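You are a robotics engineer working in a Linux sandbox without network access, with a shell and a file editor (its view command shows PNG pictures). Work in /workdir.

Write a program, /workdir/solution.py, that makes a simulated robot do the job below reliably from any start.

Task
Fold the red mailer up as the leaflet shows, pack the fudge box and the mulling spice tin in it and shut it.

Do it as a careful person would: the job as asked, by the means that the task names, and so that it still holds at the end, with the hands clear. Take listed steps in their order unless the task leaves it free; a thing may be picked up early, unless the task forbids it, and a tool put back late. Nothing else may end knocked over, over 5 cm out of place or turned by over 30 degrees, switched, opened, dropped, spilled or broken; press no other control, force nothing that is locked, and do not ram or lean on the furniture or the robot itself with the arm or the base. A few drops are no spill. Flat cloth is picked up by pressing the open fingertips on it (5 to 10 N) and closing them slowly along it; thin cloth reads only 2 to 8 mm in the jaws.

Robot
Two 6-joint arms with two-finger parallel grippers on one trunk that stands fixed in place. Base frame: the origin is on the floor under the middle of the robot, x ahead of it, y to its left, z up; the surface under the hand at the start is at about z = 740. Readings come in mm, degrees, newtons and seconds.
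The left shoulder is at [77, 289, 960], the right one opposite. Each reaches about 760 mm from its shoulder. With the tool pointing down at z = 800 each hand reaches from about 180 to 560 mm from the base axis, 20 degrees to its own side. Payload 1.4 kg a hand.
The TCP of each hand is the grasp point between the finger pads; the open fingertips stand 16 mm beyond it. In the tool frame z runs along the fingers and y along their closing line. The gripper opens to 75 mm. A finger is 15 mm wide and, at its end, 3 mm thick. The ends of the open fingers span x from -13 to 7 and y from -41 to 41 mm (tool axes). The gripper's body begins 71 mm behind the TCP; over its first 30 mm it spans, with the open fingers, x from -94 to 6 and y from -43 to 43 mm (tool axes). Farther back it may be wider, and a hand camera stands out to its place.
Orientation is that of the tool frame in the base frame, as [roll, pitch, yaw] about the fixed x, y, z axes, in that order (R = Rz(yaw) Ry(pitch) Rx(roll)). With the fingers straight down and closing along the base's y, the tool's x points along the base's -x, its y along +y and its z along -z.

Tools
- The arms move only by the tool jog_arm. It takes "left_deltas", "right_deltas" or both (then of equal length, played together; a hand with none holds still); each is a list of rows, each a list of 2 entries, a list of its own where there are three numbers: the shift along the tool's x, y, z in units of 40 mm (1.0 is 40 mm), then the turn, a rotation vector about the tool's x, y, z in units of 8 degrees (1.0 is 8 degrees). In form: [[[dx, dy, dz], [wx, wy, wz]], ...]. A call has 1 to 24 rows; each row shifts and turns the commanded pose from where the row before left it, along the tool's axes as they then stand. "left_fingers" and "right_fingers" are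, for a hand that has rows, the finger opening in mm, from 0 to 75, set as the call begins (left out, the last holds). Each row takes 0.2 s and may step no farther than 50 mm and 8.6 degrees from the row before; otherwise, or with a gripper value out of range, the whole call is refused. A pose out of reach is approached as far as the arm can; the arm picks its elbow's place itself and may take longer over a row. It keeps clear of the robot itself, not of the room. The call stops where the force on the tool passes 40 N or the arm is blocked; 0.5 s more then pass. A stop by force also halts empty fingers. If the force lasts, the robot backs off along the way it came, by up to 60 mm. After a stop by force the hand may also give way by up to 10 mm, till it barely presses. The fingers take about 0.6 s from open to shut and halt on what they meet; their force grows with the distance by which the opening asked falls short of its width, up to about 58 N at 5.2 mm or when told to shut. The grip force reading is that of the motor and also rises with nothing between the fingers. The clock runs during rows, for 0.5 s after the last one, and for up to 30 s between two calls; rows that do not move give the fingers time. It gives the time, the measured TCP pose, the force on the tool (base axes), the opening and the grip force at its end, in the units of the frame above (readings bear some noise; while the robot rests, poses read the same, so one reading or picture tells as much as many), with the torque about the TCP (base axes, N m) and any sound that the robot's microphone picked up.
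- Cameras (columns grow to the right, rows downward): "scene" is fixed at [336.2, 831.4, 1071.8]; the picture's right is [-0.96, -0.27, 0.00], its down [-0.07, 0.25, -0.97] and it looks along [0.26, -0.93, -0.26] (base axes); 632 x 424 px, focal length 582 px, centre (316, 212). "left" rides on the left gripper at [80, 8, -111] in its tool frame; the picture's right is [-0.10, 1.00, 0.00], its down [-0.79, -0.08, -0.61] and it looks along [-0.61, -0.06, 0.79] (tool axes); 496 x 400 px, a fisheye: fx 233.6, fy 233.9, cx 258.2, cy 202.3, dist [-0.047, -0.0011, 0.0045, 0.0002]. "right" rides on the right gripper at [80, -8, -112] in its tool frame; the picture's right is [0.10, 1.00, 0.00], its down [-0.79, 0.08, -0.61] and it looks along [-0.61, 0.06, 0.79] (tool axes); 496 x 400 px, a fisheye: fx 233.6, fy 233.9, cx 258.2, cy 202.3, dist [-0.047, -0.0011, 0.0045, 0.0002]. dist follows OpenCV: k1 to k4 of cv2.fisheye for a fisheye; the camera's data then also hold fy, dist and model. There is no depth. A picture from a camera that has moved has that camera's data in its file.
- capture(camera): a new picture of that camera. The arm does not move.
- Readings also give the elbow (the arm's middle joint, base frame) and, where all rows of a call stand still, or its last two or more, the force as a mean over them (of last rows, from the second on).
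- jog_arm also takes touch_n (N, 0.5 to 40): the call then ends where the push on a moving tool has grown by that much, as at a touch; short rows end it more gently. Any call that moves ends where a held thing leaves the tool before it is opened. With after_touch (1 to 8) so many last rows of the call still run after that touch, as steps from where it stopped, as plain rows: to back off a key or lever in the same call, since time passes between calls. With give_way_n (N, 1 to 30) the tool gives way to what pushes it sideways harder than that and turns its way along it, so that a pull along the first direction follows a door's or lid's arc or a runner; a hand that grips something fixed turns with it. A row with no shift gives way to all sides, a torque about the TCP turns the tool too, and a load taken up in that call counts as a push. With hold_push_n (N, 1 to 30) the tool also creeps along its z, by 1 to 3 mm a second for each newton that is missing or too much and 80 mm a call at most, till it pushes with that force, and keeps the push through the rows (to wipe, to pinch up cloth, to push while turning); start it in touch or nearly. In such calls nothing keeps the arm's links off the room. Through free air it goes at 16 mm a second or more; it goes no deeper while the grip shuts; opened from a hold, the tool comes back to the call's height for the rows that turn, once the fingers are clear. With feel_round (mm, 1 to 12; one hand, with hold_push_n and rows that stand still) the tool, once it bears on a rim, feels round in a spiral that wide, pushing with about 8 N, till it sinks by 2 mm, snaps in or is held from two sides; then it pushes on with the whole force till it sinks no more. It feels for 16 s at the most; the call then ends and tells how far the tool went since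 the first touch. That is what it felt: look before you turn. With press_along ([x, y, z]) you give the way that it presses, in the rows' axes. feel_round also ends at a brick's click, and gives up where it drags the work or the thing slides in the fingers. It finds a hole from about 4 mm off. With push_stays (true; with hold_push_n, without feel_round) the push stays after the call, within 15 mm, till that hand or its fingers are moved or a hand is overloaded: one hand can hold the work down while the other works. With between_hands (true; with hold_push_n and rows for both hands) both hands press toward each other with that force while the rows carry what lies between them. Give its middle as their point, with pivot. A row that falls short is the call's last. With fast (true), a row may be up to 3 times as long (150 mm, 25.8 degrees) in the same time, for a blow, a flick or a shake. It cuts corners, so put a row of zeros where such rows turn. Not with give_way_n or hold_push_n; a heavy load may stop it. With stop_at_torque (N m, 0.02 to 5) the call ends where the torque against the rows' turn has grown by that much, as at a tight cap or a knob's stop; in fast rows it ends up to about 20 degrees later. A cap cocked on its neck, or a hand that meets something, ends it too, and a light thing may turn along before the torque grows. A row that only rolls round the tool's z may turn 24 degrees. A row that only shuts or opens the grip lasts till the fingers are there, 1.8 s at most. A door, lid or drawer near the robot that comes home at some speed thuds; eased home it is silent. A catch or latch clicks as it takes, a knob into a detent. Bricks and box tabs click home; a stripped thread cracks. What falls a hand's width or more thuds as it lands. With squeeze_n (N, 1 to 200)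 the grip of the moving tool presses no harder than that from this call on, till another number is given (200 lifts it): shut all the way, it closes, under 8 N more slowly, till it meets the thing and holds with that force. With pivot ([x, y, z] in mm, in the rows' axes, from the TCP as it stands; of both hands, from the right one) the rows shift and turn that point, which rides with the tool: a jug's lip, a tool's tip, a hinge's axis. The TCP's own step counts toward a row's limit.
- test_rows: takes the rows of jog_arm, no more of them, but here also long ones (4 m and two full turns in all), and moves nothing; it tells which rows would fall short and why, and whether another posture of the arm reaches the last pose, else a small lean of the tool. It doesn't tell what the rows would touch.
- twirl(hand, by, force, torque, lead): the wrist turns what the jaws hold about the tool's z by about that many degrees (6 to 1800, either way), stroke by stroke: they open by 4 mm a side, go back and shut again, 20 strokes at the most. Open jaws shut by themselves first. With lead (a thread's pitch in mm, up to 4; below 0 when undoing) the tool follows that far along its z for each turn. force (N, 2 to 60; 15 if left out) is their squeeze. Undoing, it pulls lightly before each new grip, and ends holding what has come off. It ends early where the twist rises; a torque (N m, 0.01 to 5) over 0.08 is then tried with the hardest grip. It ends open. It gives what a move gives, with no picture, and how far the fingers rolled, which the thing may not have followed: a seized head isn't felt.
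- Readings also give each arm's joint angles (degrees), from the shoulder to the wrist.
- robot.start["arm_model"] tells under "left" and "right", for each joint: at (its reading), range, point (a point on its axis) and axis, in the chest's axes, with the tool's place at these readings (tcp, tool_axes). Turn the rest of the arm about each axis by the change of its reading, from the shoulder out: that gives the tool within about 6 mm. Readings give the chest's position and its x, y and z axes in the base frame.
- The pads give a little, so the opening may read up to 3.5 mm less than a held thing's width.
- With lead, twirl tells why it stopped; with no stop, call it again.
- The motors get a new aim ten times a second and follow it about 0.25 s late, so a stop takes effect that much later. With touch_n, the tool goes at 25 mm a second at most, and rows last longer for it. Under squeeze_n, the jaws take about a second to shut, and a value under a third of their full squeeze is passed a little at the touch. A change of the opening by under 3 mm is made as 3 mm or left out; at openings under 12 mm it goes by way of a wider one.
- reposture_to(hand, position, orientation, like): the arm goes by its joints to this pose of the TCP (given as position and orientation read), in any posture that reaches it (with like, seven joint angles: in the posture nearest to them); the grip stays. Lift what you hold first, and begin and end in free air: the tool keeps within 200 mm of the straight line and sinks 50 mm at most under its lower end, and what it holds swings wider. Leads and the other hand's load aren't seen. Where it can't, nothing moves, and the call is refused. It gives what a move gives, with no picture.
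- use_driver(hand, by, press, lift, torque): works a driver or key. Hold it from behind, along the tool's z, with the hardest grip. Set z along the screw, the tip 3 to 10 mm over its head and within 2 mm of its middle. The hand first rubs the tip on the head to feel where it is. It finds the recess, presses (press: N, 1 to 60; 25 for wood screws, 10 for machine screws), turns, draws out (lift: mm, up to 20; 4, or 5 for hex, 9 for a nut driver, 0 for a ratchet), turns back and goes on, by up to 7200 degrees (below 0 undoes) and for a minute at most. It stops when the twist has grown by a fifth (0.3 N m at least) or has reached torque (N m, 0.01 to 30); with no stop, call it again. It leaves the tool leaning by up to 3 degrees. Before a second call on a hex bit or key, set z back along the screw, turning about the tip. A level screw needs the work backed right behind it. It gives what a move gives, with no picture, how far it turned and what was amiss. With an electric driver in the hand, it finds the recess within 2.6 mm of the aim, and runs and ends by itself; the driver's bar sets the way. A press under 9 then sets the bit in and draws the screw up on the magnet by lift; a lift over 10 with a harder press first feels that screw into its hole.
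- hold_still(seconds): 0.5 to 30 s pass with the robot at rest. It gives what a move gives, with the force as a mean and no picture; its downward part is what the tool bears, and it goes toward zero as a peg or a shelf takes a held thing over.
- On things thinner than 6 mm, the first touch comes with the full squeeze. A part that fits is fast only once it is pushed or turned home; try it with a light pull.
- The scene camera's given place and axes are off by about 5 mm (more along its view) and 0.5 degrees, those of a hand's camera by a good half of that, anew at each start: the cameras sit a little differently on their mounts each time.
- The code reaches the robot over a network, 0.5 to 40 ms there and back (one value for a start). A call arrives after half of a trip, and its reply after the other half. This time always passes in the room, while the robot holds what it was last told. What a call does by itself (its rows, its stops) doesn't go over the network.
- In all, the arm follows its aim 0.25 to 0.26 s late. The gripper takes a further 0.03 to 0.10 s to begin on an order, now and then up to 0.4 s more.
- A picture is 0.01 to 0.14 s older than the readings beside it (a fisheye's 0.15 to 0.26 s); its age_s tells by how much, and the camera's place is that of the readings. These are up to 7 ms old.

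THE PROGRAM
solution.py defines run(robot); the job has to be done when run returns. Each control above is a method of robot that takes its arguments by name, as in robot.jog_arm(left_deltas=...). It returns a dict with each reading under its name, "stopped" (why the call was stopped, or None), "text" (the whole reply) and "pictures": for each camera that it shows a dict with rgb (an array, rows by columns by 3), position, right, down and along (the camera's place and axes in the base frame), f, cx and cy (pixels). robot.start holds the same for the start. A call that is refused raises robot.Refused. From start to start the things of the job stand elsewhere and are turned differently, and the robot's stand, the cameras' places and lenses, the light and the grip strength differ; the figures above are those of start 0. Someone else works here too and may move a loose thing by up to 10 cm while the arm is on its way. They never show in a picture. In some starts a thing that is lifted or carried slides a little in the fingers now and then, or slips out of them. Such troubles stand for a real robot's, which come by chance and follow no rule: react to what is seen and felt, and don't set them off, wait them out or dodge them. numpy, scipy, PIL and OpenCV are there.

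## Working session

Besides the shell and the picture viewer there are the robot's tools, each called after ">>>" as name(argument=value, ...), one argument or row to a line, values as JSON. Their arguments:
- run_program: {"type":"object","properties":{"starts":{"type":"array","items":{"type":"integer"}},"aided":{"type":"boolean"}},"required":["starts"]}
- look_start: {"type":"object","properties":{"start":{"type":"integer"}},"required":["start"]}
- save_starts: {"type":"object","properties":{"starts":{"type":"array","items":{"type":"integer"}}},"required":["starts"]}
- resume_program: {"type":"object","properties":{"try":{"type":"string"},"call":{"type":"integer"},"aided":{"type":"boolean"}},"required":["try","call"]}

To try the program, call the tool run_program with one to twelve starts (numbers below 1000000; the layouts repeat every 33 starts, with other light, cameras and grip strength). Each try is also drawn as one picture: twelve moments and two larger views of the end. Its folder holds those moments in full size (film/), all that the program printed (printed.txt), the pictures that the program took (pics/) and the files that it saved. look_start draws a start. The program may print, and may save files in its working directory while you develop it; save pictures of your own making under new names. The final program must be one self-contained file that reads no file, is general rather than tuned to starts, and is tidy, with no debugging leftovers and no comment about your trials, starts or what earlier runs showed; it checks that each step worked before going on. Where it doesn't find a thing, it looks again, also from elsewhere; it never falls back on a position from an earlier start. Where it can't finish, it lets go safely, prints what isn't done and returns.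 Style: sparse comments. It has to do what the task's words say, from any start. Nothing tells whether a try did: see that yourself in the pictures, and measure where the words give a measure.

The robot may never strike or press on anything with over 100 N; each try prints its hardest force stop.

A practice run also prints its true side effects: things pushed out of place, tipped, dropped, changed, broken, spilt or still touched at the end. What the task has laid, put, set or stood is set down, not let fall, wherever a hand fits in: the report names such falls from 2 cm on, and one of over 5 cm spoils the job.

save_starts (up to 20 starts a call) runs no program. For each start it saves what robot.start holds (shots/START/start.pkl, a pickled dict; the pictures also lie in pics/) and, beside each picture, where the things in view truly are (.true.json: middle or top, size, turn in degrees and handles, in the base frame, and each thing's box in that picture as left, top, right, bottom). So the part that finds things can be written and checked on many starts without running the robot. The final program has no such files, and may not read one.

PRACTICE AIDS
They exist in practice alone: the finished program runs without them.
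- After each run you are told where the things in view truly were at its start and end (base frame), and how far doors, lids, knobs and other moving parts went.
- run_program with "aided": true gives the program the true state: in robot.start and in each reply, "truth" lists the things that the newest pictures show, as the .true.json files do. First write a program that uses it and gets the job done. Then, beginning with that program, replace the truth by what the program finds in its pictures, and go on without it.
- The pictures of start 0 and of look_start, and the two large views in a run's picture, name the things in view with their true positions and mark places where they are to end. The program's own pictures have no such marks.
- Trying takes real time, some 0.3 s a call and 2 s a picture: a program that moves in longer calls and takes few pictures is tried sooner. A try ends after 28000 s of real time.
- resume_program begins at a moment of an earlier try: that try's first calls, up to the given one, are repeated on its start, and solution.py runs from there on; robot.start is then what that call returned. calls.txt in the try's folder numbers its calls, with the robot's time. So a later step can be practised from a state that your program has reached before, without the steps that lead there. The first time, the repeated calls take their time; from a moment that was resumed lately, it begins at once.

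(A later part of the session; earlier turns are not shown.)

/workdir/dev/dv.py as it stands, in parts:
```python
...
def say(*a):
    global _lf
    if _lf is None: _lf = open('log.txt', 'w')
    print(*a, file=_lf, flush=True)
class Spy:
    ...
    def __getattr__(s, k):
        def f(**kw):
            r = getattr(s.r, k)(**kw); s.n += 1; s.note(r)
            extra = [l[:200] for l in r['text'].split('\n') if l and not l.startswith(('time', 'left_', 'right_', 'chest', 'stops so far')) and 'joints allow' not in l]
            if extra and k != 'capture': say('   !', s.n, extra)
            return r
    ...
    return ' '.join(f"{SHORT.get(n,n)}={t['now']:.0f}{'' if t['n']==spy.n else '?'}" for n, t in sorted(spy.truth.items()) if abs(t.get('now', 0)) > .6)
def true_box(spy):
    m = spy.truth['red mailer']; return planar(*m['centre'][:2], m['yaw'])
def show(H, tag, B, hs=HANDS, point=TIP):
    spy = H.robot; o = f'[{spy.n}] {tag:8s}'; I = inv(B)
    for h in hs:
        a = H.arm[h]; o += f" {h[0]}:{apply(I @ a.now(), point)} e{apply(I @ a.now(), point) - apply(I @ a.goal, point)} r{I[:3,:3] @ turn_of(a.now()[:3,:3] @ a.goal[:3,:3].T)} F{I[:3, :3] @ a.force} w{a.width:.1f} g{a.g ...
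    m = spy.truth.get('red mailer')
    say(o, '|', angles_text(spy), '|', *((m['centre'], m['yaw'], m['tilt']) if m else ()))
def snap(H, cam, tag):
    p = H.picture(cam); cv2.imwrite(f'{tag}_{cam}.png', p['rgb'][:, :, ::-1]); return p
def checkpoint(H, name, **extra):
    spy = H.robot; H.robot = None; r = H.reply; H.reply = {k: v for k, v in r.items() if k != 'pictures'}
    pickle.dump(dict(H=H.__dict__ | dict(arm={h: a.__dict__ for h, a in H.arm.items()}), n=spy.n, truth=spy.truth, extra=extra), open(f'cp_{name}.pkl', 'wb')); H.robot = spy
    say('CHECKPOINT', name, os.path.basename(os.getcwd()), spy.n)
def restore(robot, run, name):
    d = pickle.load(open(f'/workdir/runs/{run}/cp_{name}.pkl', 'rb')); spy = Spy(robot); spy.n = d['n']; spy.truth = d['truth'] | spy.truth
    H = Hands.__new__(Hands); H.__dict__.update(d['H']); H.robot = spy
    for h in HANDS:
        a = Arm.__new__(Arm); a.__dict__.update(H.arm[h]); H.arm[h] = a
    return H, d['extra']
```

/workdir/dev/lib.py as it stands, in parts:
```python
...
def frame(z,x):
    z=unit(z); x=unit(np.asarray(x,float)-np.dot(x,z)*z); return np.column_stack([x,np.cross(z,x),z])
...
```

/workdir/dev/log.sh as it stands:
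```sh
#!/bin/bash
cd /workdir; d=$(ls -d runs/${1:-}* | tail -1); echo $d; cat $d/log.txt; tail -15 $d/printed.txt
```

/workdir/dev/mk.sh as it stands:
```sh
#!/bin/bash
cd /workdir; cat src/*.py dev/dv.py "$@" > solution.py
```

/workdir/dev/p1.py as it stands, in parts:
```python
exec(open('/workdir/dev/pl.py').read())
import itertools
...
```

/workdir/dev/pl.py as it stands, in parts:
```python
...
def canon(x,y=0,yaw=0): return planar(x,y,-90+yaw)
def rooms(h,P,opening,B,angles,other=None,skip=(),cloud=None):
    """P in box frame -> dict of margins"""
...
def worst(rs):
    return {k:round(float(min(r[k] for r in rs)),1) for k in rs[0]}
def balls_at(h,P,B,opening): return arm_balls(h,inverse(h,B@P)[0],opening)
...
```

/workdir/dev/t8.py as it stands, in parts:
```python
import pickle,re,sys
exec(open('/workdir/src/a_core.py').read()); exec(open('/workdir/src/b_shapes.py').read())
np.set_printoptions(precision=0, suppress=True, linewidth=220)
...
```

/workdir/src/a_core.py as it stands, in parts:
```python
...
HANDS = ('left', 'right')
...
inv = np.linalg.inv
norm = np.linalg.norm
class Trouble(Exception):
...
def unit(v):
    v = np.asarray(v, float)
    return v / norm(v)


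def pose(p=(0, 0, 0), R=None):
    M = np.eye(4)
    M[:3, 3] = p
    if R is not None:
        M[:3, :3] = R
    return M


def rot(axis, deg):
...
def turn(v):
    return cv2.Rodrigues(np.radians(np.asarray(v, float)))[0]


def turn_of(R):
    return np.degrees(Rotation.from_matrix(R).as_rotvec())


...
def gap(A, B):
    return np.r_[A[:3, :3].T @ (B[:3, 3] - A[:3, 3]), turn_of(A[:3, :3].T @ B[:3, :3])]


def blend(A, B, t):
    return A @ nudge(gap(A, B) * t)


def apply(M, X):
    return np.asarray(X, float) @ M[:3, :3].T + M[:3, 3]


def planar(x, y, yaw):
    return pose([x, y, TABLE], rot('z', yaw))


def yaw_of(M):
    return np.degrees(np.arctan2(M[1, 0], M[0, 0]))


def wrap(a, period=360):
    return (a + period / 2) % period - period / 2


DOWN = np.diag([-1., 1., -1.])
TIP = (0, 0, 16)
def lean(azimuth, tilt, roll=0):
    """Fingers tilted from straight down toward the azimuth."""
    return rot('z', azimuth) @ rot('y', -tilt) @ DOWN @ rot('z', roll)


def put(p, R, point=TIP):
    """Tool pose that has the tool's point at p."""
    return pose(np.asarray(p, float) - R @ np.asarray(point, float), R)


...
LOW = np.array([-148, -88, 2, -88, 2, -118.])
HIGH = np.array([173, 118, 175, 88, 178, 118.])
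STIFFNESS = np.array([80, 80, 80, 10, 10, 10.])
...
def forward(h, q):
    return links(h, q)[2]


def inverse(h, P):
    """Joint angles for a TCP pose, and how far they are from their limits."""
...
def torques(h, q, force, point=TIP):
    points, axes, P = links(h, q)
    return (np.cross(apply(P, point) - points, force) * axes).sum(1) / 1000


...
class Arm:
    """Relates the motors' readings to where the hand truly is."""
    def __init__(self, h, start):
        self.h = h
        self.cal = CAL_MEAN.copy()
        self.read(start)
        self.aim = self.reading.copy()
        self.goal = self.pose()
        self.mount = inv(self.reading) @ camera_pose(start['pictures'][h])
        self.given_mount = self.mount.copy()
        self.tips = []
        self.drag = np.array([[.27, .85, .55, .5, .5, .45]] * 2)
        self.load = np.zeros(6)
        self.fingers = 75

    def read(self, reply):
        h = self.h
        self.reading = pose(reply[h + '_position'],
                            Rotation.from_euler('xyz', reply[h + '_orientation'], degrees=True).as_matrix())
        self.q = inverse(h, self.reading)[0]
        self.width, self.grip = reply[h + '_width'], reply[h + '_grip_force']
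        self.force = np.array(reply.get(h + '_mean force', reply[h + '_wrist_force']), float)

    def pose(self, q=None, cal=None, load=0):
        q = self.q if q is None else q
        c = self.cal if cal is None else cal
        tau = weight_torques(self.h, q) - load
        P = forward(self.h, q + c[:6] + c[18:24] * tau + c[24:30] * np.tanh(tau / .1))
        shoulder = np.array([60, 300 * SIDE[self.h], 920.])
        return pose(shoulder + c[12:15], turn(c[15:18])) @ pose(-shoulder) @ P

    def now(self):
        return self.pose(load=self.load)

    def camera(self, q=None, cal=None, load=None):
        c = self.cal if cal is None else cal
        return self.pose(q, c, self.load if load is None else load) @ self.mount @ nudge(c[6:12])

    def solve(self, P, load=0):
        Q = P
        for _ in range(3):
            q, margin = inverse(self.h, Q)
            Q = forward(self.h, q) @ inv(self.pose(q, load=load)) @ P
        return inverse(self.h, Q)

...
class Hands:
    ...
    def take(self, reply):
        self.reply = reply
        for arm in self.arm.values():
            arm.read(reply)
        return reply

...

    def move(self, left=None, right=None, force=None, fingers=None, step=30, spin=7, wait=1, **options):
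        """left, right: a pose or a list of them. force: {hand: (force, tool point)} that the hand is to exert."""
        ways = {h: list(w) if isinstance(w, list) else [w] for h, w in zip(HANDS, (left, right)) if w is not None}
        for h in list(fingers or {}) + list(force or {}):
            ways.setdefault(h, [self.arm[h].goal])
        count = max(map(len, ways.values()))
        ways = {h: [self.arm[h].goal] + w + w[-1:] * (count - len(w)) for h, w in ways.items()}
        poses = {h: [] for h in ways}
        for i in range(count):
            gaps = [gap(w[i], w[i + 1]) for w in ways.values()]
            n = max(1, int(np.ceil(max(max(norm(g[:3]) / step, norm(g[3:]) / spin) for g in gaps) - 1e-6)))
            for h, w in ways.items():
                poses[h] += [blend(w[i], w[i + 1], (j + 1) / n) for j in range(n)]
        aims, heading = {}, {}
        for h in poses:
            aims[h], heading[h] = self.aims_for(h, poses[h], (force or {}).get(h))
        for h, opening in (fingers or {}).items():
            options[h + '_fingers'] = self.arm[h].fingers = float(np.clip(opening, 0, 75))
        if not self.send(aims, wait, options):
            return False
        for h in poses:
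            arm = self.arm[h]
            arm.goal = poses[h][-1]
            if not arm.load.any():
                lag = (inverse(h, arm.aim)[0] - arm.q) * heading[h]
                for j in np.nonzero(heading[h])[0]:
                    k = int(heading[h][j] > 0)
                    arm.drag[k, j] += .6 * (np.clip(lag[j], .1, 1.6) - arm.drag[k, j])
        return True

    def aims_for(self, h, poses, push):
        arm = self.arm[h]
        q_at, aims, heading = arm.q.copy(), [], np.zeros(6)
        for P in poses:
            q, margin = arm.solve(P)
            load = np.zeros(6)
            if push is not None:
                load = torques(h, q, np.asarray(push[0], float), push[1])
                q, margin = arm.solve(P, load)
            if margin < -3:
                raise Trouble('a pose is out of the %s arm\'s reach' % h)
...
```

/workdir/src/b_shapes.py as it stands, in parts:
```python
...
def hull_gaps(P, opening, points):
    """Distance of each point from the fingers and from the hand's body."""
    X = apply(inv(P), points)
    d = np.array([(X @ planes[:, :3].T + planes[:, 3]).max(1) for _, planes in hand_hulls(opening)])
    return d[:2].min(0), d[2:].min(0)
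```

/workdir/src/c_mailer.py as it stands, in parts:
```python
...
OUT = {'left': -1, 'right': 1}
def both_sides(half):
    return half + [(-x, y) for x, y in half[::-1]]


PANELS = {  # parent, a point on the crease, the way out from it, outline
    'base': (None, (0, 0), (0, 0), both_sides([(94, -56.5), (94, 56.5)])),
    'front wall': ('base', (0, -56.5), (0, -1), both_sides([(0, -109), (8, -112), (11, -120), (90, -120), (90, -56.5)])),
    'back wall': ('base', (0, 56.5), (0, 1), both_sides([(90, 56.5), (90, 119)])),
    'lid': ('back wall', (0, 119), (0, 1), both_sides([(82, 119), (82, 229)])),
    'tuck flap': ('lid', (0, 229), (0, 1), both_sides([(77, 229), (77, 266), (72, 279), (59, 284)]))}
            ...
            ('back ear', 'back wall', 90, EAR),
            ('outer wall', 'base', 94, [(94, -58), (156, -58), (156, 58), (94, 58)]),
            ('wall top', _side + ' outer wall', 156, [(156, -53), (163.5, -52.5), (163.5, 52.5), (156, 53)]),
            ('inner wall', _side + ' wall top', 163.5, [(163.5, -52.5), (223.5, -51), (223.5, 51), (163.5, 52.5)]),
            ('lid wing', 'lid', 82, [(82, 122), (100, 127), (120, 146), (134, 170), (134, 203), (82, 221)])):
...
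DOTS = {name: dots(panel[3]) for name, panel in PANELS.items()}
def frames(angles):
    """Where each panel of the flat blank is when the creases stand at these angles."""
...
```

```bash
cd /workdir && python3 - <<'EOF'
s=open('src/a_core.py').read()
i=s.index('    def move(self, left=None')
s=s[:i]+'''    def move(self, left=None, right=None, force=None, fingers=None, step=30, spin=7, wait=1, **options):
        """left, right: a pose or a list of them. force: {hand: (force or one per pose, tool point)} to exert."""
        ways = {h: list(w) if isinstance(w, list) else [w] for h, w in zip(HANDS, (left, right)) if w is not None}
        force = force or {}
        for h in force:
            ways.setdefault(h, [self.arm[h].goal])
        count = max(map(len, ways.values()))
        ways = {h: [self.arm[h].goal] + w + w[-1:] * (count - len(w)) for h, w in ways.items()}
        poses, marks = {h: [] for h in ways}, []
        for i in range(count):
            gaps = [gap(w[i], w[i + 1]) for w in ways.values()]
            n = max(1, int(np.ceil(max(max(norm(g[:3]) / step, norm(g[3:]) / spin) for g in gaps) - 1e-6)))
            marks += [i - 1 + (j + 1) / n for j in range(n)]
            for h, w in ways.items():
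                poses[h] += [blend(w[i], w[i + 1], (j + 1) / n) for j in range(n)]
        aims, heading = {}, {}
        for h in poses:
            pushes, point = force.get(h, (np.zeros(3), TIP))
            pushes = np.atleast_2d(pushes)
            pushes = np.column_stack([np.interp(marks, range(len(pushes)), f) for f in pushes.T])
            aims[h], heading[h] = self.aims_for(h, poses[h], pushes, point)
        if not self.send(aims, wait, fingers or {}, options):
            return False
        for h in poses:
            arm = self.arm[h]
            arm.goal = poses[h][-1]
            if not arm.load.any():
                lag = (inverse(h, arm.aim)[0] - arm.q) * heading[h]
                for j in np.nonzero(heading[h] * (lag < 2.5))[0]:
                    k = int(heading[h][j] > 0)
                    arm.drag[k, j] += .6 * (np.clip(lag[j], .1, 1.6) - arm.drag[k, j])
        return True

    def grip(self, h, opening, wait=4, **options):
        """Sets the fingers while the arm keeps its aim."""
        return self.send({h: [self.arm[h].aim]}, wait, {h: opening}, options)

    def aims_for(self, h, poses, pushes, point):
        arm = self.arm[h]
        q_at, aims, heading = arm.q.copy(), [], np.zeros(6)
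        for P, push in zip(poses, pushes):
            q, margin = arm.solve(P)
            load = torques(h, q, push, point)
            if load.any():
                q, margin = arm.solve(P, load)
            if margin < -3:
                raise Trouble('a pose is out of the %s arm\\'s reach' % h)
            moving = np.abs(q - q_at) > .08
            heading = np.sign(q - q_at) * moving
            q_at = np.where(moving, q, q_at)
            q = q + heading * np.where(heading > 0, arm.drag[1], arm.drag[0]) + np.degrees(load / STIFFNESS)
            q = np.clip(q, LOW + .5, HIGH - .5)
            q[2] = max(q[2], 17)
            aims.append(forward(h, q))
        arm.load, arm.push = load, (push, point)
        return aims, heading

    def send(self, aims, wait, fingers, options):
        for h, opening in fingers.items():
            options[h + '_fingers'] = self.arm[h].fingers = float(np.clip(opening, 0, 75))
            aims.setdefault(h, [self.arm[h].aim] * len(next(iter(aims.values()))))
        rows = {h: [] for h in aims}
        last = {h: self.arm[h].aim for h in aims}
        for i in range(len(next(iter(aims.values())))):
            gaps = [gap(last[h], aims[h][i]) for h in aims]
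            n = int(np.ceil(max(max(norm(g[:3]) / 48, norm(g[3:]) / 8.4, 1e-6) for g in gaps)))
            for h in aims:
                rows[h] += [blend(last[h], aims[h][i], (j + 1) / n) for j in range(n)]
                last[h] = aims[h][i]
        rows = {h: r + r[-1:] * wait for h, r in rows.items()}
        for first in range(0, len(next(iter(rows.values()))), 24):
            for h in rows:
                arm, deltas = self.arm[h], []
                for P in rows[h][first:first + 24]:
                    g = gap(arm.aim, P)
                    deltas.append([(g[:3] / 40).tolist(), (g[3:] / 8).tolist()])
                    arm.aim = P
                options[h + '_deltas'] = deltas
            reply = self.take(self.robot.jog_arm(**options))
            short = [h for h in rows if h + ' hand out of reach' in reply['text']]
            for h in rows if reply['stopped'] else short:
                self.restart(h, h in short)
            if reply['stopped'] or short:
                return False
        return True

    def restart(self, h, unsure):
        """After a call that was cut short the aim is where the arm stands."""
        arm = self.arm[h]
        arm.aim, arm.load, arm.push = arm.reading.copy(), np.zeros(6), (np.zeros(3), TIP)
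        if unsure:
            try:
                self.take(self.robot.reposture_to(hand=h, position=self.reply[h + '_position'],
                                                  orientation=self.reply[h + '_orientation']))
            except self.robot.Refused:
                pass
        arm.goal = arm.now()

    def settle(self, *hands, within=1.0, point=TIP):
        """Repeats the last goal till the fingertips are there."""
        for _ in range(4):
            off = [h for h in hands if norm(self.arm[h].miss(point)) > within]
            if not off or not self.move(**{h: self.arm[h].goal for h in off}, wait=0):
                break

    def insist(self, h, along, point=TIP, within=1.0, most=14, tries=4):
        """Pushes harder or less along these directions till the fingertip is at its goal."""
        arm, along = self.arm[h], np.atleast_2d(along)
        for _ in range(tries):
            miss = along @ arm.miss(point)
            if norm(miss) < within:
                return True
            J = np.array([torques(h, arm.q, d, point) for d in along])
            push = arm.push[0] + np.linalg.solve(1000 * (J / STIFFNESS) @ J.T, miss) @ along
            if not self.move(force={h: (push * min(1, most / norm(push)), point)}):
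                return False
        return norm(along @ arm.miss(point)) < 2 * within
'''
s=s.replace('''        self.load = np.zeros(6)
        self.fingers = 75
''','''        self.load = np.zeros(6)
        self.push = (np.zeros(3), TIP)
        self.fingers = 75
''').replace('''    def camera(self, q=None''','''    def miss(self, point=TIP):
        return apply(self.goal, point) - apply(self.now(), point)

    def camera(self, q=None''')
open('src/a_core.py','w').write(s)
EOF
cat > dev/t9.py <<'EOF'
import json,glob,numpy as np
acc={}
for f in glob.glob('/workdir/shots/*/pics/*.true.json'):
    d=json.load(open(f)); d=d if isinstance(d,list) else d['things']
    m=[t for t in d if t['name']=='red mailer']
    if not m: continue
    m=m[0]; a=np.radians(m['yaw']); R=np.array([[np.cos(a),-np.sin(a)],[np.sin(a),np.cos(a)]])
    for t in d:
        if 'pivot' in t: acc.setdefault(t['name'][11:],[]).append(np.r_[(np.array(t['centre'][:2])-m['centre'][:2])@R,(np.array(t['pivot'][:2])-m['centre'][:2])@R])
for k,v in acc.items(): print(k,len(v),np.mean(v,0).round(1),np.std(v,0).round(1))
EOF
python3 dev/t9.py
```

```text
right front ear 66 [115.  -86.7  89.9 -88.8] [0.6 0.7 0.7 0.6]
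front wall 72 [  0.1 -87.8   0.1 -56.5] [0.6 0.3 0.5 0.4]
right outer wall 75 [ 1.249e+02  1.000e-01  9.320e+01 -1.000e-01] [0.5 0.6 0.5 0.6]
right wall top 72 [159.9   0.  156.4  -0. ] [0.4 0.9 0.4 0.9]
right inner wall 75 [194.2  -0.  163.   -0. ] [0.4 1.  0.4 0.9]
left inner wall 84 [-194.2    0.  -163.2    0. ] [0.4 0.9 0.4 0.9]
left front ear 72 [-114.9  -86.5  -89.8  -88.8] [0.7 0.7 0.7 0.6]
left wall top 72 [-159.8    0.  -156.2    0. ] [0.5 0.8 0.4 0.8]
right back ear 78 [114.9  86.7  90.   88.7] [0.6 0.6 0.6 0.5]
back wall 72 [-0.  88.2  0.1 56.4] [0.6 0.4 0.5 0.4]
left outer wall 75 [-125.1    0.   -93.3   -0. ] [0.4 0.7 0.4 0.6]
left back ear 66 [-115.    86.7  -90.1   88.8] [0.6 0.8 0.5 0.5]
left lid wing 48 [-105.3  174.7  -82.1  172.9] [1.  0.5 0.9 0.4]
lid 48 [-1.000e-01  1.745e+02  2.000e-01  1.194e+02] [0.7 0.3 0.6 0.4]
tuck flap 30 [3.000e-01 2.572e+02 1.000e-01 2.290e+02] [1.3 0.2 1.1 0.3]
right lid wing 45 [105.6 174.6  82.4 172.5] [0.8 0.5 0.8 0.4]
```

```bash
cd /workdir && python3 - <<'EOF'
s=open('src/c_mailer.py').read()
s=s.replace("both_sides([(94, -56.5), (94, 56.5)])","both_sides([(93.3, -56.5), (93.3, 56.5)])")
s=s.replace("'base', 94, [(94, -58), (156, -58), (156, 58), (94, 58)]","'base', 93.3, [(93.3, -58), (156.3, -58), (156.3, 58), (93.3, 58)]")
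s=s.replace("156, [(156, -53), (163.5, -52.5), (163.5, 52.5), (156, 53)]","156.3, [(156.3, -53), (163.1, -52.5), (163.1, 52.5), (156.3, 53)]")
s=s.replace("163.5, [(163.5, -52.5), (223.5, -51), (223.5, 51), (163.5, 52.5)]","163.1, [(163.1, -52.5), (223.5, -51), (223.5, 51), (163.1, 52.5)]")
s=s.replace("(90, 119)])","(90, 119.4)])").replace("(0, 119), (0, 1), both_sides([(82, 119)","(0, 119.4), (0, 1), both_sides([(82, 119.4)")
open('src/c_mailer.py','w').write(s)
s=open('dev/dv.py').read()
s=s.replace('''def true_box(spy):
    m = spy.truth['red mailer']; return planar(*m['centre'][:2], m['yaw'])
''','''PIV={'front wall':(0,-56.5),'back wall':(0,56.5),'lid':(0,119.4),'tuck flap':(0,229)}
for _h,_s in OUT.items(): PIV.update({_h+' outer wall':(93.3*_s,0),_h+' wall top':(156.3*_s,0),_h+' inner wall':(163.1*_s,0),_h+' front ear':(90*_s,-88.8),_h+' back ear':(90*_s,88.8),_h+' lid wing':(82.2*_s,172.7)})
def true_angles(spy): return {n:t['now'] for n,t in spy.truth.items() if n in PANELS}
def true_box(spy):
    m = spy.truth['red mailer']; F=frames(true_angles(spy)); a=[[0,0]]; b=[m['centre'][:2]]
    for n,t in spy.truth.items():
        if n in PIV and t['n']==m['n']: a.append(apply(F[n],[*PIV[n],1.5])[:2]); b.append(t['pivot'][:2])
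    a=np.array(a); b=np.array(b)
    o=least_squares(lambda v:np.r_[(a@rot('z',v[2])[:2,:2].T+v[:2]-b).ravel(),v[2]-m['yaw']],[*m['centre'][:2],m['yaw']],loss='soft_l1')
    return planar(*o.x)
''')
s=s.replace("if extra and k != 'capture'","if extra and k not in ('capture','test_rows')")
s=s.replace("""        a = Arm.__new__(Arm); a.__dict__.update(H.arm[h]); H.arm[h] = a
""","""        a = Arm.__new__(Arm); a.push=(np.zeros(3),TIP); a.__dict__.update(H.arm[h]); H.arm[h] = a
""")
s=s.replace(""" r{I[:3,:3] @ turn_of(a.now()[:3,:3] @ a.goal[:3,:3].T)} F{I[:3, :3] @ a.force}""",""" f{I[:3,:3]@a.push[0]}""")
s=s.replace("""*((m['centre'], m['yaw'], m['tilt']) if m else ()))""","""*((gap(B,true_box(spy))[[0,1,5]], m['centre'][2]-741, m['tilt']) if m else ()))""")
open('dev/dv.py','w').write(s)
EOF
cat > src/f_skills.py <<'EOF'


# ---------------------------------------------------------------- folding

UP = np.array([0, 0, 1.])


def raised(P, dz):
    return pose([0, 0, dz]) @ P


def crease_moment(length, angle, rest=0):
    """N mm with which a crease of this length resists."""
    return length / 30 * np.clip(angle - rest, 0, 12 + .4 * max(angle - 12, 0))


def touching(R, opening, tip, panel, M, spot, back_off=True):
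    """Hand pose with the fingertip on the panel's outer face at the spot, or its side on the panel's edge."""
    normal = M[:3, 2]
    P = put(apply(M, [*spot, 0]), R, tip)
    card = apply(M, DOTS[panel])
    for d in np.arange(0, 30, .5):
        if hull_gaps(pose(-d * normal) @ P, opening, card)[0].min() > 1:
            break
    return pose(-d * normal) @ P


class Folder:
    def __init__(self, hands, B):
        self.hands, self.B, self.angles = hands, B, {}

    def go(self, h, poses, force=None, point=TIP, opening=None, **options):
        """Moves one hand; poses and forces are in the mailer's frame."""
        poses = [self.B @ P for P in (poses if isinstance(poses, list) else [poses])]
        if force is not None:
            options['force'] = {h: (np.asarray(force, float) @ self.B[:3, :3].T, point)}
        if opening is not None:
            options['fingers'] = {h: opening}
        return self.hands.move(**{h: poses}, **options)

    def at(self, h):
        return inv(self.B) @ self.hands.arm[h].now()

    def hold(self, h, spot, R, opening=60, newtons=16, clear=70):
        """Presses the base down with both fingertips."""
        P = put([*spot, 3 + 6 * abs(R[2, 0])], R)
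        self.go(h, [raised(P, clear), raised(P, 8)], opening=opening, wait=0)
        self.go(h, raised(P, -1), step=5, wait=0)
        self.go(h, P, force=-newtons * UP)

    def unhold(self, h, clear=70):
        P = inv(self.B) @ self.hands.arm[h].goal
        self.go(h, [raised(P, 4), raised(P, clear)], wait=0)

    def pinch_up(self, h, spot, out, camera, roll, press=18, squeeze=14, clear=40):
        """Stands one fingertip on the spot, pinches the flap's edge with the other and rolls it up."""
        arm, out = self.hands.arm[h], unit([*out, 0])
        x = np.cross(out, UP)
        x *= np.sign(x[:2] @ camera)
        R = np.column_stack([x, np.cross(-UP, x), -UP])
        standing = lambda: (0, -np.sign(R[:, 1] @ out) * arm.width / 2, 16)
        rolled = lambda p, a: put(p, turn(np.cross(out, UP) * a) @ R, standing())
        p = np.array([*spot, 3.])
        if arm.width < 73:
            self.hands.grip(h, 75)
        self.go(h, [rolled(p + clear * UP, -2.8), rolled(p + 10 * UP, -2.8)])
        self.hands.settle(h)
        self.go(h, rolled(p - 2 * UP, -2.8), step=5)
        self.go(h, rolled(p, -2.8), force=-press * UP, point=standing())
        self.hands.grip(h, 0, wait=8, squeeze_n=squeeze)
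        show(self.hands,'pinched',self.B,[h],standing())
        p[:2] = apply(self.at(h), standing())[:2]
        self.go(h, [rolled(p, a) for a in np.linspace(3, roll, 7)], force=-press * UP, point=standing(), spin=8, wait=0)
        show(self.hands,'rolled',self.B,[h],standing())

    def let_go(self, h, by=20):
        self.go(h, raised(self.at(h), by), opening=75, step=8, wait=0)
EOF
cat > dev/e6.py <<'EOF'
def drag(H,h,B,B2,roll=0):
    R=lean(0,0,roll); P=put([0,0,3],R)
    H.move(**{h:[B@raised(P,80),B@raised(P,8)]},fingers={h:75}); H.move(**{h:B@raised(P,-1)},step=5); H.move(**{h:B@P},force={h:([0,0,-12],TIP)})
    d=unit(B2[:3,3]-B[:3,3])
    H.move(**{h:B2@P},force={h:(3.5*d+[0,0,-12],TIP)},step=15); show(H,'dragged',B2,[h])
    H.move(**{h:[raised(H.arm[h].now(),4),B2@raised(P,120)]})
def run(robot):
    H,x=restore(robot,'023_start2','cal'); spy=H.robot; B=true_box(spy)
    drag(H,'left',B,planar(340,20,-90),90)
    W=Folder(H,true_box(spy)); say(W.B[:3,3],yaw_of(W.B))
    for k,end in enumerate((35,42,42)):
        W.pinch_up('left',(-60,-49),(0,-1),(-1,0),end); W.let_go('left'); W.go('left',raised(W.at('left'),40)); W.B=true_box(spy); show(H,'away',W.B,['left'])
        if spy.truth['front wall']['now']>19: break
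    W.go('left',put([-130,-100,90],lean(0,15,0)),opening=0,squeeze_n=200)
    W.go('right',put([90,20,130],lean(190,25,90)))
    W.hold('right',(50,20),lean(240,25,-30+0),60) if 0 else W.hold('right',(55,18),rot('x',-20)@rot('z',90)@DOWN,60)
    show(H,'hold',W.B,['right']); snap(H,'scene','a')
    checkpoint(H,'lip',B=W.B)
EOF
cat > dev/p2.py <<'EOF'
exec(open('/workdir/dev/pl.py').read())
import itertools
def level(yaw,tilt):  # closing line level at this yaw, hand tilted about it
    return rot('z',yaw)@DOWN@rot('y',tilt)
for xc in (335,395):
  B=canon(xc); best=[]
  R=lean(0,15,0); push=[]
  for t in (25,90,165):
      A={'front wall':t}; F=frames(A)['front wall']; push.append((A,balls_at('left',put(apply(F,[-60,-56.5-52,-4]),R),B,0)))
  for yaw,tilt,x,y in itertools.product(range(0,360,30),(-35,-20,0,20,35),(45,),(20,30)):
    P=put([x,y,4],level(yaw,tilt))
    w=worst([rooms('right',P,50,B,A,o,skip=('base',)) for A,o in push]); best.append((min(w['joint'],w['stand'],w['body'],w['table'],w['other'],w['finger']*2),yaw,tilt,x,y,w))
  print(xc)
  for b in sorted(best,key=lambda b:-b[0])[:8]: print(b)
EOF
python3 dev/p2.py
```

```text
335
(14.2, 90, 20, 45, 30, {'joint': 14.2, 'stand': 89.8, 'body': 21.7, 'finger': 8.8, 'table': 31.0, 'arm': 101.2, 'other': 17.5})
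(13.3, 90, 20, 45, 20, {'joint': 16.9, 'stand': 96.5, 'body': 21.5, 'finger': 11.5, 'table': 31.0, 'arm': 102.2, 'other': 13.3})
(5.2, 60, 20, 45, 30, {'joint': 31.5, 'stand': 136.7, 'body': 21.5, 'finger': 2.9, 'table': 31.0, 'arm': 109.8, 'other': 5.2})
(0.3, 90, 0, 45, 30, {'joint': 43.8, 'stand': 88.6, 'body': 56.5, 'finger': 15.5, 'table': 68.0, 'arm': 150.2, 'other': 0.3})
(-1.7, 60, 35, 45, 20, {'joint': 18.6, 'stand': 104.6, 'body': -1.7, 'finger': -0.7, 'table': 0.8, 'arm': 62.1, 'other': 23.2})
(-1.8, 60, 35, 45, 30, {'joint': 15.8, 'stand': 99.9, 'body': -1.8, 'finger': -0.3, 'table': 0.8, 'arm': 61.9, 'other': 25.2})
(-3.8, 30, 35, 45, 30, {'joint': 40.7, 'stand': 152.8, 'body': -2.0, 'finger': -1.9, 'table': 0.8, 'arm': 82.5, 'other': 26.4})
(-4.6, 60, 20, 45, 20, {'joint': 33.6, 'stand': 138.7, 'body': 21.6, 'finger': -2.3, 'table': 31.0, 'arm': 109.5, 'other': -0.7})
395
(5.2, 60, 20, 45, 30, {'joint': 11.2, 'stand': 117.7, 'body': 21.5, 'finger': 2.9, 'table': 31.0, 'arm': 108.4, 'other': 5.2})
(0.3, 90, 0, 45, 30, {'joint': 26.2, 'stand': 138.6, 'body': 56.5, 'finger': 15.5, 'table': 68.0, 'arm': 150.2, 'other': 0.3})
(-3.8, 30, 35, 45, 30, {'joint': 34.5, 'stand': 140.9, 'body': -2.0, 'finger': -1.9, 'table': 0.8, 'arm': 80.6, 'other': 26.4})
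(-4.6, 60, 20, 45, 20, {'joint': 15.8, 'stand': 123.3, 'body': 21.6, 'finger': -2.3, 'table': 31.0, 'arm': 108.3, 'other': -0.7})
(-4.7, 90, 0, 45, 20, {'joint': 30.4, 'stand': 138.1, 'body': 56.5, 'finger': 7.7, 'table': 68.0, 'arm': 150.1, 'other': -4.7})
(-6.0, 180, -35, 45, 30, {'joint': 57.3, 'stand': 166.1, 'body': 27.7, 'finger': -3.0, 'table': 41.8, 'arm': 163.8, 'other': -3.3})
(-6.8, 0, 20, 45, 30, {'joint': 4.2, 'stand': 162.5, 'body': 20.6, 'finger': -2.4, 'table': 31.0, 'arm': 134.9, 'other': -6.8})
(-7.0, 30, 20, 45, 30, {'joint': 36.9, 'stand': 145.4, 'body': 21.6, 'finger': -3.5, 'table': 31.0, 'arm': 120.3, 'other': -6.5})
```

```bash
cd /workdir && cat >> dev/pl.py <<'EOF'
exec(open('/workdir/src/f_skills.py').read())
def score(w,wt=dict(joint=1.2,stand=1,body=1.2,table=1.2,other=1,finger=2.5,arm=1)):
    v=np.array([w[k]*wt[k] for k in w]); return float(-4*np.log(np.exp(-np.clip(v,-100,200)/4).sum()))
def optimise(f,x0,sig,lo=None,hi=None,n=24,it=18,seed=0):
    rng=np.random.default_rng(seed); m=np.array(x0,float); s=np.array(sig,float); best=(f(m)[0],m.copy())
    for _ in range(it):
        X=m+s*rng.standard_normal((n,len(m)))
        if lo is not None: X=np.clip(X,lo,hi)
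        v=np.array([f(x)[0] for x in X]); o=np.argsort(-v)[:n//4]
        if v[o[0]]>best[0]: best=(v[o[0]],X[o[0]].copy())
        s=.7*s+.3*np.sqrt(((X[o]-m)**2).mean(0)); m=X[o].mean(0)
    return best[1],f(best[1])
def face(M,spot,psi,s,flip=1):
    """grasp on a back-wall-like panel (radial +y), hand leaning psi toward s*x"""
    u=np.array([s*np.sin(np.radians(psi)),np.cos(np.radians(psi)),0]); z=-u; x=flip*np.array([-s*u[1],s*u[0],0])
    return M@put([*spot,1.5],np.column_stack([x,np.cross(z,x),z]))
EOF
cat > dev/p3.py <<'EOF'
exec(open('/workdir/dev/pl.py').read())
for xc,yc,yaw in ((335,0,0),(335,-60,0),(335,60,0),(335,0,20),(335,0,-20),(370,0,0),(370,0,30),(390,0,45)):
  B=canon(xc,yc,yaw)
  for psi,flip,xt in ((30,1,112),(15,1,122),(45,1,110),(0,-1,125),(15,-1,125),(30,-1,125)):
    out=[]
    for t in (50,90,135):
        A={'back wall':t,'front wall':88}; M=frames(A)['back wall']
        r=rooms('left',face(M,(-xt,56.5+45),psi,-1,flip),3,B,A,skip=('back wall','left back ear','left lid wing','lid')); out.append(r)
    print(xc,yc,yaw,'|',psi,flip,[round(r['joint']) for r in out],worst(out))
EOF
python3 dev/p3.py | awk 'NR<=6 || /\| (30|15) 1/'
```

```text
335 0 0 | 30 1 [1, 16, 13] {'joint': 1.2, 'stand': 34.4, 'body': 2.2, 'finger': 17.4, 'table': 7.8, 'arm': 94.3}
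335 0 0 | 15 1 [-11, 13, 10] {'joint': -10.6, 'stand': 48.0, 'body': -15.0, 'finger': 15.2, 'table': 28.9, 'arm': 82.8}
335 0 0 | 45 1 [11, 21, 16] {'joint': 11.1, 'stand': 37.2, 'body': -7.0, 'finger': 20.9, 'table': -13.6, 'arm': 114.4}
335 0 0 | 0 -1 [-27, 42, 31] {'joint': -27.1, 'stand': 42.7, 'body': -26.4, 'finger': 10.6, 'table': 48.2, 'arm': 1.6}
335 0 0 | 15 -1 [-25, 52, 19] {'joint': -24.5, 'stand': 41.9, 'body': -16.4, 'finger': 13.0, 'table': 53.7, 'arm': 37.1}
335 0 0 | 30 -1 [-14, 51, 11] {'joint': -13.9, 'stand': 43.2, 'body': -16.4, 'finger': 16.5, 'table': 47.3, 'arm': 72.1}
335 -60 0 | 30 1 [3, 6, 7] {'joint': 3.3, 'stand': 35.3, 'body': 2.2, 'finger': 17.4, 'table': 7.8, 'arm': 86.2}
335 -60 0 | 15 1 [-16, 3, 1] {'joint': -15.6, 'stand': 48.0, 'body': -15.0, 'finger': 15.2, 'table': 28.9, 'arm': 76.9}
335 60 0 | 30 1 [-2, 28, 12] {'joint': -2.3, 'stand': 39.6, 'body': 2.2, 'finger': 17.4, 'table': 7.8, 'arm': 103.3}
335 60 0 | 15 1 [-10, 23, 6] {'joint': -10.2, 'stand': 48.0, 'body': -15.0, 'finger': 15.2, 'table': 28.9, 'arm': 90.1}
335 0 20 | 30 1 [5, -8, -10] {'joint': -10.3, 'stand': -13.1, 'body': 2.2, 'finger': 17.4, 'table': 7.8, 'arm': 74.3}
335 0 20 | 15 1 [6, -11, -24] {'joint': -23.7, 'stand': -2.2, 'body': -15.0, 'finger': 15.2, 'table': 28.9, 'arm': 56.2}
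335 0 -20 | 30 1 [-28, 36, 34] {'joint': -28.0, 'stand': 60.3, 'body': 2.2, 'finger': 17.4, 'table': 7.8, 'arm': 79.5}
335 0 -20 | 15 1 [-32, 31, 27] {'joint': -32.4, 'stand': 57.0, 'body': -15.0, 'finger': 15.2, 'table': 28.9, 'arm': 51.2}
370 0 0 | 30 1 [-14, 18, 18] {'joint': -14.2, 'stand': 59.4, 'body': 2.2, 'finger': 17.4, 'table': 7.8, 'arm': 95.4}
370 0 0 | 15 1 [-26, 14, 13] {'joint': -25.8, 'stand': 60.5, 'body': -15.0, 'finger': 15.2, 'table': 28.9, 'arm': 76.4}
370 0 30 | 30 1 [-6, -21, -22] {'joint': -22.3, 'stand': -11.2, 'body': 2.2, 'finger': 17.4, 'table': 7.8, 'arm': 66.1}
370 0 30 | 15 1 [-2, -22, -38] {'joint': -38.4, 'stand': 1.1, 'body': -15.0, 'finger': 15.2, 'table': 28.9, 'arm': 40.2}
390 0 45 | 30 1 [-29, -44, -51] {'joint': -50.8, 'stand': -23.7, 'body': 2.2, 'finger': 17.4, 'table': 7.8, 'arm': 53.2}
390 0 45 | 15 1 [-19, -44, -53] {'joint': -53.2, 'stand': -2.5, 'body': -15.0, 'finger': 15.2, 'table': 28.9, 'arm': 29.8}
```

```bash
cd /workdir
cat > dev/p4.py <<'EOF'
exec(open('/workdir/dev/pl.py').read())
def aimed(az,tilt,cam):
    """fingers tilted toward az; camera side nearest to the direction cam (azimuth)"""
    return lean(az,tilt,cam)
for yc in (-60,-120):
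  B=planar(390,yc,0)
  for az in (-90,-75,-60):
    out=[]
    for t,r,tilt in ((23,118,84),(35,82,82),(55,58,72),(90,50,55),(130,50,40),(162,50,30)):
        A={'back wall':t,'front wall':23}; M=frames(A)['back wall']
        rr=[]
        for roll in (-90,90):
            R=lean(az,tilt,roll); P=put(apply(M,[0,56.5+r,-4]),R)
            if R[0,0]<0: rr.append(rooms('left',P,0,B,A))
        out.append(rr[0])
    print(yc,az,[round(r['joint']) for r in out],[round(r['body']) for r in out],[round(r['table']) for r in out],[round(r['finger']) for r in out],worst(out))
  # holder
  for az,tilt in ((90,40),(70,40),(90,30)):
    R=[R for R in (lean(az,tilt,-90),lean(az,tilt,90)) if R[0,0]<0][0]; P=put([0,-35,5],R); out=[]
    for t,r,tl in ((90,50,55),(130,50,40)):
        A={'back wall':t,'front wall':23}; M=frames(A)['back wall']; RL=[R for R in (lean(-75,tl,-90),lean(-75,tl,90)) if R[0,0]<0][0]
        out.append(rooms('right',P,0,B,A,balls_at('left',put(apply(M,[0,56.5+r,-4]),RL),B,0),skip=('base',)))
    print('  hold',az,tilt,worst(out))
EOF
python3 dev/p4.py
```

```text
-60 -90 [4, 9, 21, 38, 54, 52] [-12, -4, 6, 23, 51, 57] [6, 10, 25, 53, 65, 56] [0, 6, 11, 16, 16, 17] {'joint': 4.2, 'stand': 112.0, 'body': -11.5, 'finger': -0.1, 'table': 6.5, 'arm': 29.4}
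-60 -75 [5, 6, 30, 48, 62, 63] [-11, -1, 8, 26, 52, 55] [6, 10, 25, 53, 65, 56] [-1, 5, 9, 12, 16, 16] {'joint': 5.4, 'stand': 80.2, 'body': -11.1, 'finger': -1.3, 'table': 6.5, 'arm': 32.4}
-60 -60 [-18, -15, 8, 40, 49, 48] [-14, -4, 6, 15, 49, 50] [6, 10, 25, 53, 65, 56] [-3, 1, 4, 11, 14, 17] {'joint': -18.3, 'stand': 56.7, 'body': -13.8, 'finger': -3.5, 'table': 6.5, 'arm': 26.2}
  hold 90 40 {'joint': 49.3, 'stand': 112.0, 'body': 1.0, 'finger': 10.0, 'table': 26.4, 'arm': 28.2, 'other': 64.1}
  hold 70 40 {'joint': 49.5, 'stand': 87.6, 'body': 2.0, 'finger': 8.9, 'table': 26.4, 'arm': 21.0, 'other': 64.2}
  hold 90 30 {'joint': 59.4, 'stand': 112.0, 'body': 4.6, 'finger': 12.6, 'table': 38.9, 'arm': 14.5, 'other': 59.0}
-120 -90 [10, 16, 26, 42, 52, 35] [-12, -4, 6, 23, 51, 57] [6, 10, 25, 53, 65, 56] [0, 6, 11, 16, 16, 17] {'joint': 10.3, 'stand': 112.0, 'body': -11.5, 'finger': -0.1, 'table': 6.5, 'arm': 23.8}
-120 -75 [-2, 2, 26, 53, 58, 50] [-11, -1, 8, 26, 52, 55] [6, 10, 25, 53, 65, 56] [-1, 5, 9, 12, 16, 16] {'joint': -2.4, 'stand': 80.2, 'body': -11.1, 'finger': -1.3, 'table': 6.5, 'arm': 30.6}
-120 -60 [-19, -13, 10, 43, 43, 42] [-14, -4, 6, 15, 49, 50] [6, 10, 25, 53, 65, 56] [-3, 1, 4, 11, 14, 17] {'joint': -18.9, 'stand': 56.7, 'body': -13.8, 'finger': -3.5, 'table': 6.5, 'arm': 24.7}
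  hold 90 40 {'joint': 48.1, 'stand': 112.0, 'body': 1.0, 'finger': 10.0, 'table': 26.4, 'arm': 36.6, 'other': 64.1}
  hold 70 40 {'joint': 49.1, 'stand': 87.6, 'body': 2.0, 'finger': 8.9, 'table': 26.4, 'arm': 33.6, 'other': 64.2}
  hold 90 30 {'joint': 58.3, 'stand': 112.0, 'body': 4.6, 'finger': 12.6, 'table': 38.9, 'arm': 21.3, 'other': 59.0}
```

```bash
cd /workdir && cat >> dev/flat.py <<'EOF'
def drag(H,h,B,B2,roll=0,spot=(0,0)):
    R=lean(0,0,roll); P=put([*spot,3],R)
    H.move(**{h:[B@raised(P,80),B@raised(P,8)]},fingers={h:75}); H.move(**{h:B@raised(P,-1)},step=5); H.move(**{h:B@P},force={h:([0,0,-12],TIP)})
    d=unit(B2[:3,3]-B[:3,3]); way=[planar(*(B[:2,3]+(B2-B)[:2,3]*t),yaw_of(B)+t*wrap(yaw_of(B2)-yaw_of(B)))@P for t in np.linspace(0,1,9)[1:]]
    H.move(**{h:way},force={h:(3.*d+[0,0,-12],TIP)},step=20); show(H,'dragged',B2,[h])
    H.move(**{h:[raised(H.arm[h].now(),4),B2@raised(P,120)]})
def dev_park(H,h,name,to):
    t=H.robot.truth[name]; c=np.array(t['centre'],float); c[2]=743
    P=max((put(c,lean(t['yaw']+a,0)) for a in (0,180)),key=lambda P:inverse(h,P)[1]); Q=put([*to,743],lean(0,0))
    H.move(**{h:[raised(P,90),P]},fingers={h:75}); H.grip(h,0,wait=8,squeeze_n=10); say('grip',H.arm[h].width,H.arm[h].grip)
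    H.move(**{h:[raised(P,50),raised(Q,50),Q]}); H.grip(h,75); H.move(**{h:raised(Q,150)}); say(H.robot.truth[name])
def toward_robot(B,az,tilt):
    return min((lean(az,tilt,r) for r in (-90,90)),key=lambda R:(B[:3,:3]@R)[0,0])
EOF
cat > dev/e6.py <<'EOF'
def run(robot):
    H,x=restore(robot,'023_start2','cal'); spy=H.robot; B=true_box(spy)
    dev_park(H,'right','mulling spice tin',(400,-430)); dev_park(H,'left','fudge box',(400,430))
    drag(H,'left',B,planar(390,-70,0),45)
    W=Folder(H,true_box(spy)); say(W.B[:3,3],yaw_of(W.B)); snap(H,'scene','a')
    checkpoint(H,'left',B=W.B)
    h='left'
    for k,end in enumerate((35,45,50)):
        W.pinch_up(h,(0-45,-49),(0,-1),(-1,0),end); W.let_go(h); W.go(h,raised(W.at(h),40)); W.B=true_box(spy); show(H,'away',W.B,[h])
        if spy.truth['front wall']['now']>19: break
    W.go(h,put([-50,200,150],DOWN)); h='right'
    W.go(h,put([-100,0,120],DOWN))
    for k,end in enumerate((35,45,50)):
        W.pinch_up(h,(-104,45),(0,1),(-1,0),end,press=20,squeeze=12); snap(H,'scene',f'b{k}'); W.let_go(h); W.go(h,raised(W.at(h),40)); W.B=true_box(spy); show(H,'away',W.B,[h])
        if spy.truth['back wall']['now']>19: break
    checkpoint(H,'lips',B=W.B)
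EOF
dev/mk.sh dev/flat.py dev/e6.py
```

```text
(no output)
```

>>> resume_program(
  try="023_start2",
  call=33,
  aided=true,
)

```text
start 2: the program crashed; ended at 93 s after 14 calls; force stops 0; side effects: gift box is still touched; picture: runs/024_start2/film.png
truly, at the start (base frame, mm): red mailer middle [394.0, 55.0, 741.0], turned -88.0 degrees; fudge box middle [485.0, 322.0, 749.0], turned 28.0 degrees; red mailer inside top [398.0, 55.0, 743.0], turned -88.0 degrees; mulling spice tin middle [320.0, -296.0, 749.0], turned -126.0 degrees; red mailer right front ear middle [312.0, -63.0, 741.0], turned to -0.0 degrees (shut 90.0, open 0.0); red mailer right inner wall middle [402.0, -139.0, 741.0], turned to 0.0 degrees (shut 90.0, open 0.0); red mailer right wall top middle [401.0, -105.0, 741.0], turned to 0.0 degrees (shut 90.0, open 0.0); red mailer right outer wall middle [399.0, -70.0, 741.0], turned to -0.0 degrees (shut 90.0, open 0.0); red mailer front wall middle [306.0, 51.0, 741.0], turned to 0.0 degrees (shut 90.0, open 0.0); red mailer right back ear middle [485.0, -56.0, 741.0], turned to 0.0 degrees (shut 90.0, open 0.0); red mailer back wall middle [482.0, 59.0, 741.0], turned to -0.0 degrees (shut 90.0, open 0.0); red mailer right lid wing middle [573.0, -43.0, 741.0], turned to 0.0 degrees (shut 90.0, open 0.0); red mailer left front ear middle [303.0, 166.0, 741.0], turned to -0.0 degrees (shut 90.0, open 0.0); red mailer left outer wall middle [389.0, 180.0, 741.0], turned to -0.0 degrees (shut 90.0, open 0.0); red mailer lid middle [568.0, 62.0, 741.0], turned to -0.0 degrees (shut 90.0, open 0.0); red mailer left inner wall middle [386.0, 249.0, 741.0], turned to 0.0 degrees (shut 90.0, open 0.0)
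truly, at the end (base frame, mm): red mailer middle [391.0, 4.0, 742.0], turned -82.0 degrees; fudge box middle [399.0, 430.0, 749.0], turned 1.0 degrees; red mailer inside top [395.0, 5.0, 743.0], turned -82.0 degrees; mulling spice tin middle [404.0, -431.0, 749.0], turned -179.0 degrees; red mailer front wall middle [304.0, -8.0, 742.0], turned to 0.1 degrees (shut 90.0, open 0.0); red mailer right outer wall middle [409.0, -120.0, 741.0], turned to 0.0 degrees (shut 90.0, open 0.0); red mailer right front ear middle [321.0, -122.0, 742.0], turned to 0.0 degrees (shut 90.0, open 0.0); red mailer back wall middle [479.0, 16.0, 742.0], turned to -0.0 degrees (shut 90.0, open 0.0); red mailer right wall top middle [414.0, -154.0, 741.0], turned to -0.0 degrees (shut 90.0, open 0.0); red mailer right back ear middle [493.0, -98.0, 742.0], turned to 0.0 degrees (shut 90.0, open 0.0); red mailer right inner wall middle [418.0, -188.0, 741.0], turned to -0.0 degrees (shut 90.0, open 0.0); red mailer left front ear middle [290.0, 106.0, 742.0], turned to 0.0 degrees (shut 90.0, open 0.0); red mailer left outer wall middle [374.0, 128.0, 742.0], turned to 0.1 degrees (shut 90.0, open 0.0); red mailer left back ear middle [461.0, 130.0, 742.0], turned to 0.0 degrees (shut 90.0, open 0.0); red mailer left wall top middle [369.0, 163.0, 742.0], turned to 0.0 degrees (shut 90.0, open 0.0); red mailer lid middle [564.0, 28.0, 742.0], turned to 0.0 degrees (shut 90.0, open 0.0)
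truly, parts that move: red mailer right front ear turns from 90 (shut) to 0 (open) degrees: -0 at the start, -0 to -0 on the way, 0 at the end; red mailer right inner wall turns from 90 (shut) to 0 (open) degrees: 0 at the start, 0 to 0 on the way, -0 at the end; red mailer right wall top turns from 90 (shut) to 0 (open) degrees: 0 at the start, 0 to 0 on the way, -0 at the end; red mailer right outer wall turns from 90 (shut) to 0 (open) degrees: -0 at the start, -0 to -0 on the way, 0 at the end; red mailer front wall turns from 90 (shut) to 0 (open) degrees: 0 at the start, 0 to 0.1 on the way, 0.1 at the end; red mailer right back ear turns from 90 (shut) to 0 (open) degrees: 0 at the start, 0 to 0 on the way, 0 at the end; red mailer back wall turns from 90 (shut) to 0 (open) degrees: -0 at the start, -0 to -0 on the way, -0 at the end; red mailer right lid wing turns from 90 (shut) to 0 (open) degrees: 0 at the start, 0 to 0 on the way, 0 at the end
Traceback (most recent call last):
  File "solution.py", line 758, in run
    drag(H,'left',B,planar(390,-70,0),45)
    ~~~~^^^^^^^^^^^^^^^^^^^^^^^^^^^^^^^^^
  File "solution.py", line 747, in drag
    H.move(**{h:[raised(H.arm[h].now(),4),B2@raised(P,120)]})
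    ~~~~~~^^^^^^^^^^^^^^^^^^^^^^^^^^^^^^^^^^^^^^^^^^^^^^^^^^^
  File "solution.py", line 328, in move
    aims[h], heading[h] = self.aims_for(h, poses[h], pushes, point)
                          ~~~~~~~~~~~~~^^^^^^^^^^^^^^^^^^^^^^^^^^^^
  File "solution.py", line 354, in aims_for
    raise Trouble('a pose is out of the %s arm\'s reach' % h)
<run_path>.Trouble: a pose is out of the left arm's reach
```

```bash
cd /workdir && dev/log.sh | cut -c1-200
```

```text
runs/024_start2
grip 47.8 11.8
{'name': 'mulling spice tin', 'centre': [404.0, -431.0, 749.0], 'size': [80.0, 48.0, 18.0], 'yaw': -179.0, 'tilt': 0, 'foot_top_z': [740.0, 758.0], 'n': 38}
grip 40.8 10.1
{'name': 'fudge box', 'centre': [399.0, 430.0, 749.0], 'size': [125.0, 42.0, 18.0], 'yaw': 1.0, 'tilt': 0, 'foot_top_z': [740.0, 758.0], 'n': 43}
[47] dragged  l:[-18.4  33.7   5. ] e[-18.4  33.7   2. ] f[ -0.1  -3.  -12. ] w74.5 g0 |  | [  1.3  74.4 -82. ] 1.0 0
  File "<frozen runpy>", line 88, in _run_code
  File "solution.py", line 758, in run
    drag(H,'left',B,planar(390,-70,0),45)
    ~~~~^^^^^^^^^^^^^^^^^^^^^^^^^^^^^^^^^
  File "solution.py", line 747, in drag
    H.move(**{h:[raised(H.arm[h].now(),4),B2@raised(P,120)]})
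    ~~~~~~^^^^^^^^^^^^^^^^^^^^^^^^^^^^^^^^^^^^^^^^^^^^^^^^^^^
  File "solution.py", line 328, in move
    aims[h], heading[h] = self.aims_for(h, poses[h], pushes, point)
                          ~~~~~~~~~~~~~^^^^^^^^^^^^^^^^^^^^^^^^^^^^
  File "solution.py", line 354, in aims_for
    raise Trouble('a pose is out of the %s arm\'s reach' % h)
<run_path>.Trouble: a pose is out of the left arm's reach
```

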